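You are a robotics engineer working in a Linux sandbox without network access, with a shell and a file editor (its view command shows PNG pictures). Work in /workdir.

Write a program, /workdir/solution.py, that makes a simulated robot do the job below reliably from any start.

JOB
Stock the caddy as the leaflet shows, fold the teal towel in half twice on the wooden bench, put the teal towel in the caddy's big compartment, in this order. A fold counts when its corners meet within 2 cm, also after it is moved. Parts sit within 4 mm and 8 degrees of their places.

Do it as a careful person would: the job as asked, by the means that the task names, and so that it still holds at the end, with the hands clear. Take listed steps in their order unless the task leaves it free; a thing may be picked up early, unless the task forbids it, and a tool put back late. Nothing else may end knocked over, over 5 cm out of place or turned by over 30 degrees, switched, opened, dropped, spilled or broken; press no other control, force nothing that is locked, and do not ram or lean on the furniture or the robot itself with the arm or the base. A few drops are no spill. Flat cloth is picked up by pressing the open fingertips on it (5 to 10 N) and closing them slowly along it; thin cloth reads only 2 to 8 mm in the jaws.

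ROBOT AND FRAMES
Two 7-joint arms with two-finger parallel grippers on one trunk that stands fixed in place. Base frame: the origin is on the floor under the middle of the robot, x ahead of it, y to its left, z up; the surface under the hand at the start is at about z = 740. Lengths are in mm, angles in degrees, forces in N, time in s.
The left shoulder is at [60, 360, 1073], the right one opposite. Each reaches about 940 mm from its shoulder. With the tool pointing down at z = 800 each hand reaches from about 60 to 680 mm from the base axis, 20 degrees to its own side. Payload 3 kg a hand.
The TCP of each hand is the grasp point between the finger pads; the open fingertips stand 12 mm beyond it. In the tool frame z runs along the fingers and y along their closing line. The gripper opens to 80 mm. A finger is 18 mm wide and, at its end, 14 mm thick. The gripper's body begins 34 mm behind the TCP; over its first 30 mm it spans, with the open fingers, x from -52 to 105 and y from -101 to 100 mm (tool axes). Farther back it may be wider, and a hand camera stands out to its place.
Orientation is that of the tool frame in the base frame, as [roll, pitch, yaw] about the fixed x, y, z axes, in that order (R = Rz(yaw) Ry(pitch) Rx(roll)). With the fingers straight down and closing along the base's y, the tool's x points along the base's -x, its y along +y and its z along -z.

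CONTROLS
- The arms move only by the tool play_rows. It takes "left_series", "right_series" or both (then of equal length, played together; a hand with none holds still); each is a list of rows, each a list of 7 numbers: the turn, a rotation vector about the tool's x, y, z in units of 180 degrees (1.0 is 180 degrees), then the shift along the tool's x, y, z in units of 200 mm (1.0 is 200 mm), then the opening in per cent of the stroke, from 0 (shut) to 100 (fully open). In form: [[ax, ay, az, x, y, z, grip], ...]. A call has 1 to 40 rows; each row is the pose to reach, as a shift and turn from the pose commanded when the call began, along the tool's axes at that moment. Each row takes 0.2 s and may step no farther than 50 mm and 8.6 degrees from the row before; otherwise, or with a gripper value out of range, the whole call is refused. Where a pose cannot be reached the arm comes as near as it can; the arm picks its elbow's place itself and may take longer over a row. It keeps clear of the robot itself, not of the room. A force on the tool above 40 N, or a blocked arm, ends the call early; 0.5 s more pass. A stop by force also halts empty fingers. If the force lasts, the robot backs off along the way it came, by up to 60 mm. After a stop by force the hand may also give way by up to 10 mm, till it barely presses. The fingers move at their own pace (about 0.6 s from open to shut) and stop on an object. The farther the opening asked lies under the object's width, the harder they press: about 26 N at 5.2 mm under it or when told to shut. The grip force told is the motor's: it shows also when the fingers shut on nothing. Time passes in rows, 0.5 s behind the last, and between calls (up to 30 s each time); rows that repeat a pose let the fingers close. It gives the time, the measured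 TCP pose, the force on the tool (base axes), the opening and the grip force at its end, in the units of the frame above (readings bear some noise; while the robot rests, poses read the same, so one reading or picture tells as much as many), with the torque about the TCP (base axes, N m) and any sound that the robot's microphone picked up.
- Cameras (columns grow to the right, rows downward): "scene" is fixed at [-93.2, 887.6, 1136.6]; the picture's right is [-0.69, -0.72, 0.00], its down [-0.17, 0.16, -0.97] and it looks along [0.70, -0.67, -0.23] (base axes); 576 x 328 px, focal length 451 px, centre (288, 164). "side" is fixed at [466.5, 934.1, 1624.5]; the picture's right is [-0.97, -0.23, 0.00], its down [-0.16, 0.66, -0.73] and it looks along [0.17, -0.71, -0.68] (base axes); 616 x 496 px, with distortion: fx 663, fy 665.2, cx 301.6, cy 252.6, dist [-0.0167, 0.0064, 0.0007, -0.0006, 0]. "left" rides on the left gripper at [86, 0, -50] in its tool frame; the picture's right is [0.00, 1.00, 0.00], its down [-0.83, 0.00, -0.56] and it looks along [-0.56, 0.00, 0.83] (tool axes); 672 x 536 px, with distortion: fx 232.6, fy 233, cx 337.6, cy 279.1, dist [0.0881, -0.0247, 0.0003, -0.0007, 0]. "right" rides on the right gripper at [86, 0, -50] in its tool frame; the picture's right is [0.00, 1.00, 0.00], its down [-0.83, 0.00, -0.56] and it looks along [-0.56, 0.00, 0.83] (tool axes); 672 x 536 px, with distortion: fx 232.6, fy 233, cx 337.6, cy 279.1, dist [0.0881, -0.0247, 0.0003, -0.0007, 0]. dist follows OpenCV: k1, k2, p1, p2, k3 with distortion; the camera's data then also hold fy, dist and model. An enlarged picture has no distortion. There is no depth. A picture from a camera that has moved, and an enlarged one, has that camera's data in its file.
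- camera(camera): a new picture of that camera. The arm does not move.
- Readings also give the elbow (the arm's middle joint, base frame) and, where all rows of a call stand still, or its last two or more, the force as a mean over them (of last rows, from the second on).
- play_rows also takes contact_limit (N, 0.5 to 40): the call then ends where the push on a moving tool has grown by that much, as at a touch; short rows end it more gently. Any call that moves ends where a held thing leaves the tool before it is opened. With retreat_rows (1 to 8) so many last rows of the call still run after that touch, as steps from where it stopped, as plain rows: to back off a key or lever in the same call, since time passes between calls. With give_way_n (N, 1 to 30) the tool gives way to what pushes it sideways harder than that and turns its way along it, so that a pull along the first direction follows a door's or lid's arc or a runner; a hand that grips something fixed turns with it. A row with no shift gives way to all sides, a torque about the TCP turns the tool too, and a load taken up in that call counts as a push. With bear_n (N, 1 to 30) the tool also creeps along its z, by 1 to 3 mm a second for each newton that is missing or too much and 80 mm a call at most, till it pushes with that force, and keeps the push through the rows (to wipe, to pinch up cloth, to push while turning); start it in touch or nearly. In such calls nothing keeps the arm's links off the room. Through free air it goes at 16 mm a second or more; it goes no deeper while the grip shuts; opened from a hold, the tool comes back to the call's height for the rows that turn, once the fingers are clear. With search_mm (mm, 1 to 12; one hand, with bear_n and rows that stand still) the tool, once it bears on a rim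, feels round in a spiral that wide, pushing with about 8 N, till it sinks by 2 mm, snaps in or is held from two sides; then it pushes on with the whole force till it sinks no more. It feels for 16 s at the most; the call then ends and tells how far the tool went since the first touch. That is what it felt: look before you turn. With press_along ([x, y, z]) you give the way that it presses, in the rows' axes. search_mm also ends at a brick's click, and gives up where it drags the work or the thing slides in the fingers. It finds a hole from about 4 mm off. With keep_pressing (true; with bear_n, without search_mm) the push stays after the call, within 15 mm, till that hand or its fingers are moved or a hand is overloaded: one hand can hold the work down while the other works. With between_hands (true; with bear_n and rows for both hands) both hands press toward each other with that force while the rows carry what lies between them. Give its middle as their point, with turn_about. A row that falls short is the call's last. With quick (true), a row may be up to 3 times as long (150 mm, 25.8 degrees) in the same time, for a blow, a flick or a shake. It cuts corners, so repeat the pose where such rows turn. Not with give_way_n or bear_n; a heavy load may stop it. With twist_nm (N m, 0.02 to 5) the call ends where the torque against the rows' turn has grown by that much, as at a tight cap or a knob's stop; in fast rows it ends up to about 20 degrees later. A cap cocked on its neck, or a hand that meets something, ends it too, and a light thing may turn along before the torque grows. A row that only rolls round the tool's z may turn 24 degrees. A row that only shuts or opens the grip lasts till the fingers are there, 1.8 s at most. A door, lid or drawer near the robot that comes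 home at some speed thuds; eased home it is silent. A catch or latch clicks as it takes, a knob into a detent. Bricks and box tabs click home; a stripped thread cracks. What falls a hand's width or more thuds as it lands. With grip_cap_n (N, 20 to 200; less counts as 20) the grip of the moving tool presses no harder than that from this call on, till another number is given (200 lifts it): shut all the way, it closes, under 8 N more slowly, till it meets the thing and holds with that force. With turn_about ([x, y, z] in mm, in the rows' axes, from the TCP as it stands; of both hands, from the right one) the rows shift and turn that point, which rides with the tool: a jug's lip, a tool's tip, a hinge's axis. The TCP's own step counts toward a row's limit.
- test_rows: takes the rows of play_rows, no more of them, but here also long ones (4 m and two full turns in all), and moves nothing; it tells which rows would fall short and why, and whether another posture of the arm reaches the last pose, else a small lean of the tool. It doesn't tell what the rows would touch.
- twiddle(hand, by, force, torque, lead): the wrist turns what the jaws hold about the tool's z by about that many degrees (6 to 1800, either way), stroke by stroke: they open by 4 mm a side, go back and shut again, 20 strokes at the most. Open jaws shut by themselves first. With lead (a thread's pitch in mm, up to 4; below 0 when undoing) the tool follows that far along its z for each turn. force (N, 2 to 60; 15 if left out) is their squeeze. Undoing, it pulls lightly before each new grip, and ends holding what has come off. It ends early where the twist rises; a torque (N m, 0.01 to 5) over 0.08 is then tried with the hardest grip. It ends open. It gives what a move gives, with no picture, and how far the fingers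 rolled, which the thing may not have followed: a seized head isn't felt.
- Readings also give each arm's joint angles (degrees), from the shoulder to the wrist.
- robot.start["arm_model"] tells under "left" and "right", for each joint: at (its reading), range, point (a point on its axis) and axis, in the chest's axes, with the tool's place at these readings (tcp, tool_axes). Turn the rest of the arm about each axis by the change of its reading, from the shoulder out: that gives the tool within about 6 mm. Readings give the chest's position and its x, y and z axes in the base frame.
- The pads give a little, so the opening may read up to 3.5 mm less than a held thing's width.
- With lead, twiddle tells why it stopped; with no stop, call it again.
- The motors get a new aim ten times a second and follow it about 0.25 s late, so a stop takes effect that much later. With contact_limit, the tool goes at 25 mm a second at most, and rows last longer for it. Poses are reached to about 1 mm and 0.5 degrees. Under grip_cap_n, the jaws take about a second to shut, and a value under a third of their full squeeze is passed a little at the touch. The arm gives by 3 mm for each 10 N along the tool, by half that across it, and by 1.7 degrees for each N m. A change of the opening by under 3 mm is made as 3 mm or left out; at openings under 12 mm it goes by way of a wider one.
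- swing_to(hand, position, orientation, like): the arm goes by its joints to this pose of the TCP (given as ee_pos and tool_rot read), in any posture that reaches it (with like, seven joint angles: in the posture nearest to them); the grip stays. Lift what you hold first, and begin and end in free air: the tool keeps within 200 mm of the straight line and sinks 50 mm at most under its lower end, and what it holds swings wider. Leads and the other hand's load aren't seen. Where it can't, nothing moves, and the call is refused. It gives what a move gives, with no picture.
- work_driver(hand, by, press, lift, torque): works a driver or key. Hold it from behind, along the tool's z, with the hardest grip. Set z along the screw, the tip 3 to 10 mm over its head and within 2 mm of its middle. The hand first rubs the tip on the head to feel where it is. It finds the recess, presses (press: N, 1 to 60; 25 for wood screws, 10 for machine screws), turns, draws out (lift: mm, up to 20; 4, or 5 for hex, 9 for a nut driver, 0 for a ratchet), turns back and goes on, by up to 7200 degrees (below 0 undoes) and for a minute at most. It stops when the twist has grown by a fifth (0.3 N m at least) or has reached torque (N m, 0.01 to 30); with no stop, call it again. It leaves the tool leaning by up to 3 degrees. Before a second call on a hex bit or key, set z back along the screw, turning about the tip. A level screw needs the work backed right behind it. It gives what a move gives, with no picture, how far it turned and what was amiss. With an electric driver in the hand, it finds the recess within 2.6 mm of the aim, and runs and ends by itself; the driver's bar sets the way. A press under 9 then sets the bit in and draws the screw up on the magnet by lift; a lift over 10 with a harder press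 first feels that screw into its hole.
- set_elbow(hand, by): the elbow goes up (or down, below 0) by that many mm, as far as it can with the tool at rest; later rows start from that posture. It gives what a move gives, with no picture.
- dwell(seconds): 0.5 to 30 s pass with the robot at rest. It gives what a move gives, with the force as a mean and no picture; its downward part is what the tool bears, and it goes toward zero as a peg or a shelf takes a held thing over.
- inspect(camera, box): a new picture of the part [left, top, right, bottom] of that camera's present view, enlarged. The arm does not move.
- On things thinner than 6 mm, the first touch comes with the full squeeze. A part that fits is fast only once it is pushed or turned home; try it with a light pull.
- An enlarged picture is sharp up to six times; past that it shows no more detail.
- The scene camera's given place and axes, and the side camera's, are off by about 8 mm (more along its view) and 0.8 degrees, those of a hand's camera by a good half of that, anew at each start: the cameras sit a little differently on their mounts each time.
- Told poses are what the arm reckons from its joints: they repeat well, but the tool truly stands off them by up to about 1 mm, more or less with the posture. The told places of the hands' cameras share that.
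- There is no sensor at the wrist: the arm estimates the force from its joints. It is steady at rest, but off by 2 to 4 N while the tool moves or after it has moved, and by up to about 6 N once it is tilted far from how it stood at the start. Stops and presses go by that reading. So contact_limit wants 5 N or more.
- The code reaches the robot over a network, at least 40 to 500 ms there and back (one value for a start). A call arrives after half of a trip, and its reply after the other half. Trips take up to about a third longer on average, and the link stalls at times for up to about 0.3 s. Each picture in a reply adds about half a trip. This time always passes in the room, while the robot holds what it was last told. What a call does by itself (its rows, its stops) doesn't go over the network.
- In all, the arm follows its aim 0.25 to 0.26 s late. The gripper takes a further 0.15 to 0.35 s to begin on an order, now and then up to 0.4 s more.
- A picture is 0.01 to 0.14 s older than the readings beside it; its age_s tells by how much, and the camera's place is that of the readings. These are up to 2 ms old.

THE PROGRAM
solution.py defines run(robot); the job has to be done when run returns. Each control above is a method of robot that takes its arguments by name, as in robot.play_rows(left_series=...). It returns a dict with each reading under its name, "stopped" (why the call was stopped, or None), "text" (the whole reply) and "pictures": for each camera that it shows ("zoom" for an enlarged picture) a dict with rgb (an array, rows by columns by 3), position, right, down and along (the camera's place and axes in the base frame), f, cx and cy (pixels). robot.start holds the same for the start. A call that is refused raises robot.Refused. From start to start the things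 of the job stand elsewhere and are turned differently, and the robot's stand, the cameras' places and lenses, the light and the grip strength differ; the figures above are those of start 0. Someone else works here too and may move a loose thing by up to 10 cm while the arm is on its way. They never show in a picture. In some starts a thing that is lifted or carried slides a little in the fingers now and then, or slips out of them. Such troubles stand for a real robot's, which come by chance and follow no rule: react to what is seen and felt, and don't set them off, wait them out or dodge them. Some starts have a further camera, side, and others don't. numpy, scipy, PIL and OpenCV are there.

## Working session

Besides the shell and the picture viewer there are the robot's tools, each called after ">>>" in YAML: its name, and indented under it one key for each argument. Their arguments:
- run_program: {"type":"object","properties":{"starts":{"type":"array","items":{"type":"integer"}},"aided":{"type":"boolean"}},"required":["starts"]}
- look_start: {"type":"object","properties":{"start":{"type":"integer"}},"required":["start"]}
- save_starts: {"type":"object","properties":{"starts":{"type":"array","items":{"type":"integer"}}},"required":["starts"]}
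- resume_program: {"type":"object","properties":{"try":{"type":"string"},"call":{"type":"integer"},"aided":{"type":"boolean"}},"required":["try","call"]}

Start 0 reads:
t: 0.0
left_ee_pos: [338.2, 674.9, 1075.6]
left_tool_rot: [-180.0, 0.0, 179.9]
left_ft_force: [0.0, -0.1, 0.4]
left_ft_torque: [0.01, -0.01, -0.03]
left_width: 79.9
left_grasp_force: 0.2
left_joint angles: [-48.2, -22.4, -0.4, 141.4, -0.1, 61.0, -48.5]
left_elbow: [30.9, 328.0, 1397.0]
right_ee_pos: [568.5, -189.3, 1066.7]
right_tool_rot: [-180.0, 0.0, -180.0]
right_ft_force: [0.0, 0.0, 0.0]
right_ft_torque: [-0.01, 0.01, 0.0]
right_width: 79.9
right_grasp_force: 0.0
right_joint angles: [14.2, -1.6, 4.3, 121.1, 0.1, 60.4, 18.5]
right_elbow: [130.0, -336.1, 1391.1]
chest position: [-0.0, 0.2, 1073.1]
chest axes: [[1.0, -0.0004, 0.0], [0.0004, 1.0, 0.0], [0.0, 0.0, 1.0]]
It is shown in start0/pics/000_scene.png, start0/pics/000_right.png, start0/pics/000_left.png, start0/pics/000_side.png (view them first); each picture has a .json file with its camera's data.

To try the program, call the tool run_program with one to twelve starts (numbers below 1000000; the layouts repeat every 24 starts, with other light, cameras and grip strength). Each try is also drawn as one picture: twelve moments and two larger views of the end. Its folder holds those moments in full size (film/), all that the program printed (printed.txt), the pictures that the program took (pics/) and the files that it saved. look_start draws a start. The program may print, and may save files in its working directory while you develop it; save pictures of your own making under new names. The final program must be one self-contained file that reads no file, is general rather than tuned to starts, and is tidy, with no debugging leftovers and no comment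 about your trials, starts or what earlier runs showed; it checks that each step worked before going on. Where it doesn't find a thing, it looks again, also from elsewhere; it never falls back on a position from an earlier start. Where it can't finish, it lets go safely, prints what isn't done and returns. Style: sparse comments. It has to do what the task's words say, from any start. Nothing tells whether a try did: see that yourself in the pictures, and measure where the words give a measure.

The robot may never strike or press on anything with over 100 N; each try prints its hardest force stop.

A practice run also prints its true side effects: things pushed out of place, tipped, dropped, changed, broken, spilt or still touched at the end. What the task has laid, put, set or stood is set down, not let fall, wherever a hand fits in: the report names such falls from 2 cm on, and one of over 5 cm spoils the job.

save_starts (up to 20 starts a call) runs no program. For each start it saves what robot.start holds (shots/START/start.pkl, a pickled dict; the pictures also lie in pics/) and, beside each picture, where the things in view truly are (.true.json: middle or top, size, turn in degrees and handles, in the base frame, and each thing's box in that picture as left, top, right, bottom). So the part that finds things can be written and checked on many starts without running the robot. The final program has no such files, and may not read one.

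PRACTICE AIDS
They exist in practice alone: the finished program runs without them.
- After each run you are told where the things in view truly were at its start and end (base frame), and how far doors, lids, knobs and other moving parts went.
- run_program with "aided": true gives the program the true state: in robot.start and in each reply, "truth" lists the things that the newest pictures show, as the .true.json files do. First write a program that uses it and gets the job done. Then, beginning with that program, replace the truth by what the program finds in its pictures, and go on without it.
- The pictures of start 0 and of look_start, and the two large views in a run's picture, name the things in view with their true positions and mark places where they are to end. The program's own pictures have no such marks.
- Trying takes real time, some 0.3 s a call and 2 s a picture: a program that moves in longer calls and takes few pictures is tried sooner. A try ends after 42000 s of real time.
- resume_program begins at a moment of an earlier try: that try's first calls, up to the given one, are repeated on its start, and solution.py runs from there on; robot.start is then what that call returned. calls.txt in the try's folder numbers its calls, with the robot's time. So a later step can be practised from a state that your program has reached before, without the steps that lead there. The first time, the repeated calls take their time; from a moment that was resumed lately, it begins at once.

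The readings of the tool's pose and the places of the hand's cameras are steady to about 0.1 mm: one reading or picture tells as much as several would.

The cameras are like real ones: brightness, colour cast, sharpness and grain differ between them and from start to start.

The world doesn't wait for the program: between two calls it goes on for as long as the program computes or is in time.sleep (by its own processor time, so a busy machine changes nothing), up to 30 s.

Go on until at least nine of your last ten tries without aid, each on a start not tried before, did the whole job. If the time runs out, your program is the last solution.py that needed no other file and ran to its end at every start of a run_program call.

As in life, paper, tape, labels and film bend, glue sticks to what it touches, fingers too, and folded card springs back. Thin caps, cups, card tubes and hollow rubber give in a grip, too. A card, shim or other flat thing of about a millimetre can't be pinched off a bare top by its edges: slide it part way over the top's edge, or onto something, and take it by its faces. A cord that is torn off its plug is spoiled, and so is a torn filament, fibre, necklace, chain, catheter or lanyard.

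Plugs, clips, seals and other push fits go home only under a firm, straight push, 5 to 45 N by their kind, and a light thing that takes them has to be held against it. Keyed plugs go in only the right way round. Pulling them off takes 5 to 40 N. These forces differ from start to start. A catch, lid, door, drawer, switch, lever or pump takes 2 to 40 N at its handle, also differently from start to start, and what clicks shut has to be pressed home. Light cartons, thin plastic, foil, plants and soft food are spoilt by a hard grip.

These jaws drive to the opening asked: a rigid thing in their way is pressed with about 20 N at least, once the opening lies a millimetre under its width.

```bash
cd /workdir; ls -laR . | head -50; cat start0/pics/*.json; nproc; free -g; python3 -c "import cv2, scipy, numpy; print(cv2.__version__, scipy.__version__, numpy.__version__)"; pip list 2>/dev/null
```

```text
.:
total 16
drwxr-xr-x  4 agent agent 4096 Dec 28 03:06 .
drwxr-xr-x 22 root  root  4096 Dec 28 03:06 ..
drwxr-xr-x  2 agent agent 4096 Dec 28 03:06 pics
drwxr-xr-x  3 agent agent 4096 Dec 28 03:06 start0

./pics:
total 8
drwxr-xr-x 2 agent agent 4096 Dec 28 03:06 .
drwxr-xr-x 4 agent agent 4096 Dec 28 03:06 ..

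./start0:
total 12
drwxr-xr-x 3 agent agent 4096 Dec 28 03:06 .
drwxr-xr-x 4 agent agent 4096 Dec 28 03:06 ..
drwxr-xr-x 2 agent agent 4096 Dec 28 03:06 pics

./start0/pics:
total 2136
drwxr-xr-x 2 agent agent   4096 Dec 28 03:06 .
drwxr-xr-x 3 agent agent   4096 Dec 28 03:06 ..
-rw-r--r-- 1 agent agent    273 Jan  1  1970 000_left.json
-rw-r--r-- 1 agent agent 536882 Jan  1  1970 000_left.png
-rw-r--r-- 1 agent agent    272 Jan  1  1970 000_right.json
-rw-r--r-- 1 agent agent 682174 Jan  1  1970 000_right.png
-rw-r--r-- 1 agent agent    197 Jan  1  1970 000_scene.json
-rw-r--r-- 1 agent agent 341656 Jan  1  1970 000_scene.png
-rw-r--r-- 1 agent agent    276 Jan  1  1970 000_side.json
-rw-r--r-- 1 agent agent 593897 Jan  1  1970 000_side.png
{"position": [252.7, 675.3, 1126.2], "right": [0.0012, 1.0, 0.0006], "down": [0.8267, -0.0013, 0.5626], "along": [0.5626, -0.0001, -0.8267], "f": 232.6, "cx": 337.6, "cy": 279.1, "fy": 233.0, "dist": [0.0881, -0.0247, 0.0003, -0.0007, 0], "model": "radial", "age_s": 0.098}{"position": [482.6, -188.3, 1117.9], "right": [0.0004, 1.0, 0.0009], "down": [0.8265, -0.0008, 0.5629], "along": [0.5629, 0.0005, -0.8265], "f": 232.6, "cx": 337.6, "cy": 279.1, "fy": 233.0, "dist": [0.0881, -0.0247, 0.0003, -0.0007, 0], "model": "radial", "age_s": 0.11}{"position": [-93.2, 887.6, 1136.6], "right": [-0.6895, -0.7243, 0.0], "down": [-0.1694, 0.1612, -0.9723], "along": [0.7042, -0.6704, -0.2338], "f": 450.6, "cx": 288.0, "cy": 164.0, "age_s": 0.112}{"position": [466.5, 934.1, 1624.5], "right": [-0.9725, -0.2329, 0.0], "down": [-0.1591, 0.6645, -0.7302], "along": [0.1701, -0.7101, -0.6833], "f": 663.0, "cx": 301.6, "cy": 252.6, "fy": 665.2, "dist": [-0.0167, 0.0064, 0.0007, -0.0006, 0], "model": "radial", "age_s": 0.096}2
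               total        used        free      shared  buff/cache   available
Mem:               3           0           3           0           0           3
Swap:              0           0           0
4.12.0 1.16.1 2.3.5
```

View /workdir/start0/pics/000_scene.png

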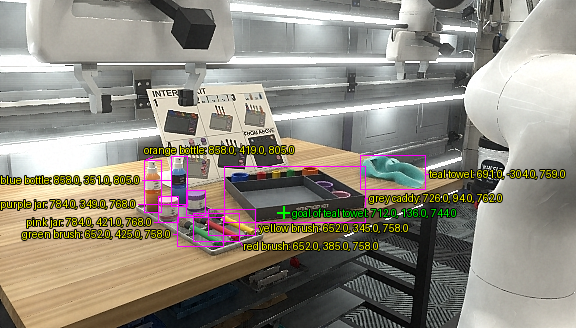

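View /workdir/start0/pics/000_right.png

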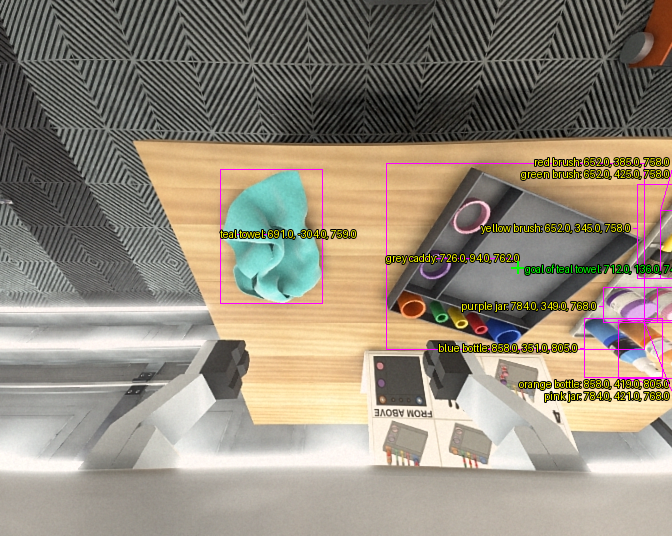

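View /workdir/start0/pics/000_left.png

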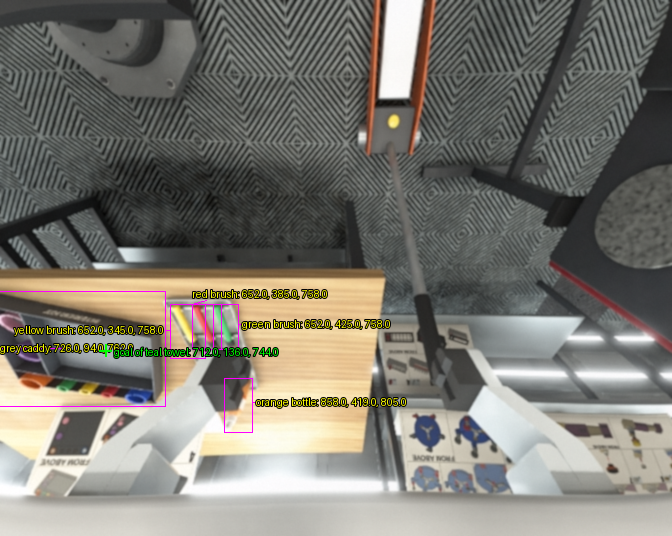

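View /workdir/start0/pics/000_side.png

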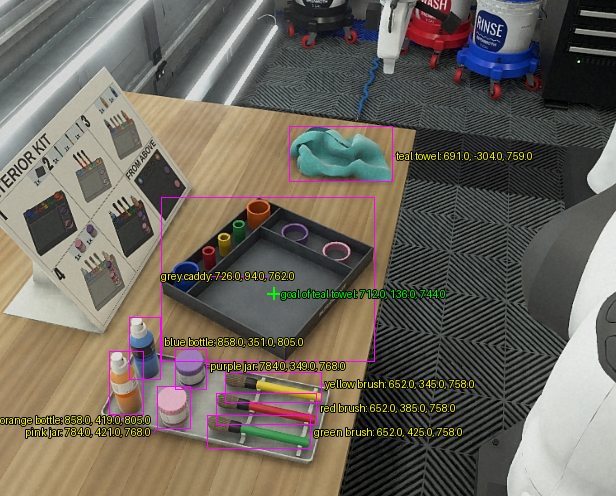

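>>> save_starts:
  starts: [0,1,2,3,4,5,6,7,8,9,10,11]

```text
shots/0: start.pkl, pics/000_scene.true.json, pics/000_right.true.json, pics/000_left.true.json, pics/000_side.true.json
shots/1: start.pkl, pics/000_scene.true.json, pics/000_right.true.json, pics/000_left.true.json, pics/000_side.true.json
shots/2: start.pkl, pics/000_scene.true.json, pics/000_right.true.json, pics/000_left.true.json, pics/000_side.true.json
shots/3: start.pkl, pics/000_scene.true.json, pics/000_right.true.json, pics/000_left.true.json, pics/000_side.true.json
shots/4: start.pkl, pics/000_scene.true.json, pics/000_right.true.json, pics/000_left.true.json, pics/000_side.true.json
shots/5: start.pkl, pics/000_scene.true.json, pics/000_right.true.json, pics/000_left.true.json, pics/000_side.true.json
shots/6: start.pkl, pics/000_scene.true.json, pics/000_right.true.json, pics/000_left.true.json, pics/000_side.true.json
shots/7: start.pkl, pics/000_scene.true.json, pics/000_right.true.json, pics/000_left.true.json, pics/000_side.true.json
shots/8: start.pkl, pics/000_scene.true.json, pics/000_right.true.json, pics/000_left.true.json, pics/000_side.true.json
shots/9: start.pkl, pics/000_scene.true.json, pics/000_right.true.json, pics/000_left.true.json, pics/000_side.true.json
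shots/10: start.pkl, pics/000_scene.true.json, pics/000_right.true.json, pics/000_left.true.json, pics/000_side.true.json
shots/11: start.pkl, pics/000_scene.true.json, pics/000_right.true.json, pics/000_left.true.json, pics/000_side.true.json
```

```bash
cd /workdir; ls shots/0 shots/0/pics; cat shots/0/pics/000_side.true.json; echo; python3 -c "
import pickle
d=pickle.load(open('shots/0/start.pkl','rb'))
for k,v in d.items():
    if k=='pictures':
        for c,p in v.items():
            print(c,{a:(b if a!='rgb' else b.shape) for a,b in p.items()})
    else: print(k,':',v)
"
```

```text
shots/0:
pics
start.pkl

shots/0/pics:
000_left.json
000_left.png
000_left.true.json
000_right.json
000_right.png
000_right.true.json
000_scene.json
000_scene.png
000_scene.true.json
000_side.json
000_side.png
000_side.true.json
{"time_s": 0.0, "things": [{"name": "grey caddy", "centre": [726.0, 94.0, 762.0], "size": [290.0, 270.0, 45.0], "yaw": -110.0, "tilt": 0, "foot_top_z": [740.0, 785.0], "box": [161, 197, 374, 361]}, {"name": "green brush", "centre": [652.0, 425.0, 758.0], "size": [21.0, 21.0, 154.0], "yaw": -90.0, "tilt": 90, "foot_top_z": [748.0, 769.0], "box": [207, 415, 310, 448]}, {"name": "red brush", "centre": [652.0, 385.0, 758.0], "size": [21.0, 21.0, 154.0], "yaw": -90.0, "tilt": 90, "foot_top_z": [748.0, 769.0], "box": [216, 393, 316, 424]}, {"name": "yellow brush", "centre": [652.0, 345.0, 758.0], "size": [21.0, 21.0, 154.0], "yaw": -90.0, "tilt": 90, "foot_top_z": [748.0, 769.0], "box": [225, 372, 321, 402]}, {"name": "orange bottle", "centre": [858.0, 419.0, 805.0], "size": [36.0, 35.0, 122.0], "yaw": -90.0, "tilt": 0, "foot_top_z": [744.0, 866.0], "box": [109, 351, 143, 414]}, {"name": "blue bottle", "centre": [858.0, 351.0, 805.0], "size": [36.0, 35.0, 122.0],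 "yaw": -90.0, "tilt": 0, "foot_top_z": [744.0, 866.0], "box": [129, 317, 160, 379]}, {"name": "purple jar", "centre": [784.0, 349.0, 768.0], "size": [44.0, 43.0, 48.0], "yaw": -90.0, "tilt": 0, "foot_top_z": [744.0, 792.0], "box": [175, 349, 206, 389]}, {"name": "pink jar", "centre": [784.0, 421.0, 768.0], "size": [44.0, 43.0, 48.0], "yaw": -90.0, "tilt": 0, "foot_top_z": [744.0, 792.0], "box": [157, 386, 190, 428]}, {"name": "teal towel", "centre": [691.0, -304.0, 759.0], "corners": [[599.0, -356.0, 761.0], [757.0, -372.0, 758.0], [751.0, -234.0, 745.0], [552.0, -250.0, 741.0]], "top_z": 794.0, "own_corners": [[695.0, -267.0, 742.0], [781.0, -342.0, 741.0], [719.0, -344.0, 783.0], [552.0, -250.0, 741.0]], "lies_open": 0.34, "box": [289, 126, 392, 181]}, {"name": "wooden bench", "top": [930.0, 150.0, 740.0], "size": [1230.0, 810.0], "yaw": -90.0}, {"name": "caddy's big compartment", "top": [712.0, 136.0, 744.0], "size": [214.0, 208.0], "yaw": -110.0}]}
stopped : None
text : t: 0.0
left_ee_pos: [338.2, 674.9, 1075.6]
left_tool_rot: [-180.0, 0.0, 179.9]
left_ft_force: [0.0, -0.1, 0.4]
left_ft_torque: [0.01, -0.01, -0.03]
left_width: 79.9
left_grasp_force: 0.2
left_joint angles: [-48.2, -22.4, -0.4, 141.4, -0.1, 61.0, -48.5]
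left_elbow: [30.9, 328.0, 1397.0]
right_ee_pos: [568.5, -189.3, 1066.7]
right_tool_rot: [-180.0, 0.0, -180.0]
right_ft_force: [0.0, 0.0, 0.0]
right_ft_torque: [-0.01, 0.01, 0.0]
right_width: 79.9
right_grasp_force: 0.0
right_joint angles: [14.2, -1.6, 4.3, 121.1, 0.1, 60.4, 18.5]
right_elbow: [130.0, -336.1, 1391.1]
chest position: [-0.0, 0.2, 1073.1]
chest axes: [[1.0, -0.0004, 0.0], [0.0004, 1.0, 0.0], [0.0, 0.0, 1.0]]
t : 0.0
left_ee_pos : [338.2, 674.9, 1075.6]
left_tool_rot : [-180.0, 0.0, 179.9]
left_ft_force : [0.0, -0.1, 0.4]
left_ft_torque : [0.01, -0.01, -0.03]
left_width : 79.9
left_grasp_force : 0.2
left_joint angles : [-48.2, -22.4, -0.4, 141.4, -0.1, 61.0, -48.5]
left_elbow : [30.9, 328.0, 1397.0]
right_ee_pos : [568.5, -189.3, 1066.7]
right_tool_rot : [-180.0, 0.0, -180.0]
right_ft_force : [0.0, 0.0, 0.0]
right_ft_torque : [-0.01, 0.01, 0.0]
right_width : 79.9
right_grasp_force : 0.0
right_joint angles : [14.2, -1.6, 4.3, 121.1, 0.1, 60.4, 18.5]
right_elbow : [130.0, -336.1, 1391.1]
chest position : [-0.0, 0.2, 1073.1]
chest axes : [[1.0, -0.0004, 0.0], [0.0004, 1.0, 0.0], [0.0, 0.0, 1.0]]
scene {'position': array([ -93.2,  887.6, 1136.6]), 'right': array([-0.6895, -0.7243,  0.    ]), 'down': array([-0.1694,  0.1612, -0.9723]), 'along': array([ 0.7042, -0.6704, -0.2338]), 'f': 450.6, 'cx': 288.0, 'cy': 164.0, 'age_s': 0.112, 'rgb': (328, 576, 3)}
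right {'position': array([ 482.6, -188.3, 1117.9]), 'right': array([4.e-04, 1.e+00, 9.e-04]), 'down': array([ 8.265e-01, -8.000e-04,  5.629e-01]), 'along': array([ 5.629e-01,  5.000e-04, -8.265e-01]), 'f': 232.6, 'cx': 337.6, 'cy': 279.1, 'fy': 233.0, 'dist': array([ 0.0881, -0.0247,  0.0003, -0.0007,  0.    ]), 'model': 'radial', 'age_s': 0.11, 'rgb': (536, 672, 3)}
left {'position': array([ 252.7,  675.3, 1126.2]), 'right': array([1.2e-03, 1.0e+00, 6.0e-04]), 'down': array([ 0.8267, -0.0013,  0.5626]), 'along': array([ 5.626e-01, -1.000e-04, -8.267e-01]), 'f': 232.6, 'cx': 337.6, 'cy': 279.1, 'fy': 233.0, 'dist': array([ 0.0881, -0.0247,  0.0003, -0.0007,  0.    ]), 'model': 'radial', 'age_s': 0.098, 'rgb': (536, 672, 3)}
side {'position': array([ 466.5,  934.1, 1624.5]), 'right': array([-0.9725, -0.2329,  0.    ]), 'down': array([-0.1591,  0.6645, -0.7302]), 'along': array([ 0.1701, -0.7101, -0.6833]), 'f': 663.0, 'cx': 301.6, 'cy': 252.6, 'fy': 665.2, 'dist': array([-0.0167,  0.0064,  0.0007, -0.0006,  0.    ]), 'model': 'radial', 'age_s': 0.096, 'rgb': (496, 616, 3)}
arm_model : {'left': {'at': [-48.22, -22.36, -0.35, 141.36, -0.14, 60.98, -48.53], 'range': [[-164.0, 164.0], [-99.0, 99.0], [-164.0, 164.0], [6.0, 174.0], [-164.0, 164.0], [-33.0, 179.0], [-209.0, 119.0]], 'point': [[60.0, 360.0, 0.0], [60.0, 360.0, 0.0], [-20.1, 270.4, 292.3], [30.4, 327.6, 323.6], [279.4, 609.1, 209.6], [279.4, 609.1, 209.6], [337.8, 675.0, 102.6]], 'axis': [[0.0, 0.0, -1.0], [-0.7457, 0.6663, 0.0], [0.2534, 0.2836, -0.9248], [-0.7495, 0.662, -0.0023], [-0.5798, -0.6548, 0.4849], [-0.7487, 0.6629, -0.0002], [-0.0004, -0.0001, 1.0]], 'slides': [False, False, False, False, False, False, False], 'tcp': [337.8, 675.0, 2.6], 'tool_axes': [[-1.0, 0.0008, -0.0004], [0.0008, 1.0, 0.0001], [0.0004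, 0.0001, -1.0]]}, 'right': {'at': [14.22, -1.6, 4.32, 121.13, 0.14, 60.43, 18.48], 'range': [[-164.0, 164.0], [-99.0, 99.0], [-164.0, 164.0], [6.0, 174.0], [-164.0, 164.0], [-33.0, 179.0], [-209.0, 119.0]], 'point': [[60.0, -360.0, 0.0], [60.0, -360.0, 0.0], [51.5, -362.2, 315.9], [129.7, -335.9, 318.2], [485.0, -217.0, 200.6], [485.0, -217.0, 200.6], [568.6, -189.1, 93.7]], 'axis': [[0.0, 0.0, 1.0], [-0.2457, 0.9693, 0.0], [-0.027, -0.0068, 0.9996], [-0.318, 0.9481, -0.0021], [0.8252, 0.2757, -0.493], [-0.3169, 0.9485, 0.0001], [0.0006, 0.0003, -1.0]], 'slides': [False, False, False, False, False, False, False], 'tcp': [568.6, -189.0, -6.3], 'tool_axes': [[-1.0, 0.0002, -0.0006], [0.0002, 1.0, 0.0003], [0.0006, 0.0003, -1.0]]}}
```

>>> save_starts:
  starts: [12,13,14,15,16,17,18,19,20,21,22,23]

```text
shots/12: start.pkl, pics/000_scene.true.json, pics/000_right.true.json, pics/000_left.true.json, pics/000_side.true.json
shots/13: start.pkl, pics/000_scene.true.json, pics/000_right.true.json, pics/000_left.true.json, pics/000_side.true.json
shots/14: start.pkl, pics/000_scene.true.json, pics/000_right.true.json, pics/000_left.true.json, pics/000_side.true.json
shots/15: start.pkl, pics/000_scene.true.json, pics/000_right.true.json, pics/000_left.true.json, pics/000_side.true.json
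shots/16: start.pkl, pics/000_scene.true.json, pics/000_right.true.json, pics/000_left.true.json, pics/000_side.true.json
shots/17: start.pkl, pics/000_scene.true.json, pics/000_right.true.json, pics/000_left.true.json, pics/000_side.true.json
shots/18: start.pkl, pics/000_scene.true.json, pics/000_right.true.json, pics/000_left.true.json, pics/000_side.true.json
shots/19: start.pkl, pics/000_scene.true.json, pics/000_right.true.json, pics/000_left.true.json, pics/000_side.true.json
shots/20: start.pkl, pics/000_scene.true.json, pics/000_right.true.json, pics/000_left.true.json, pics/000_side.true.json
shots/21: start.pkl, pics/000_scene.true.json, pics/000_right.true.json, pics/000_left.true.json, pics/000_side.true.json
shots/22: start.pkl, pics/000_scene.true.json, pics/000_right.true.json, pics/000_left.true.json, pics/000_side.true.json
shots/23: start.pkl, pics/000_scene.true.json, pics/000_right.true.json, pics/000_left.true.json, pics/000_side.true.json
```

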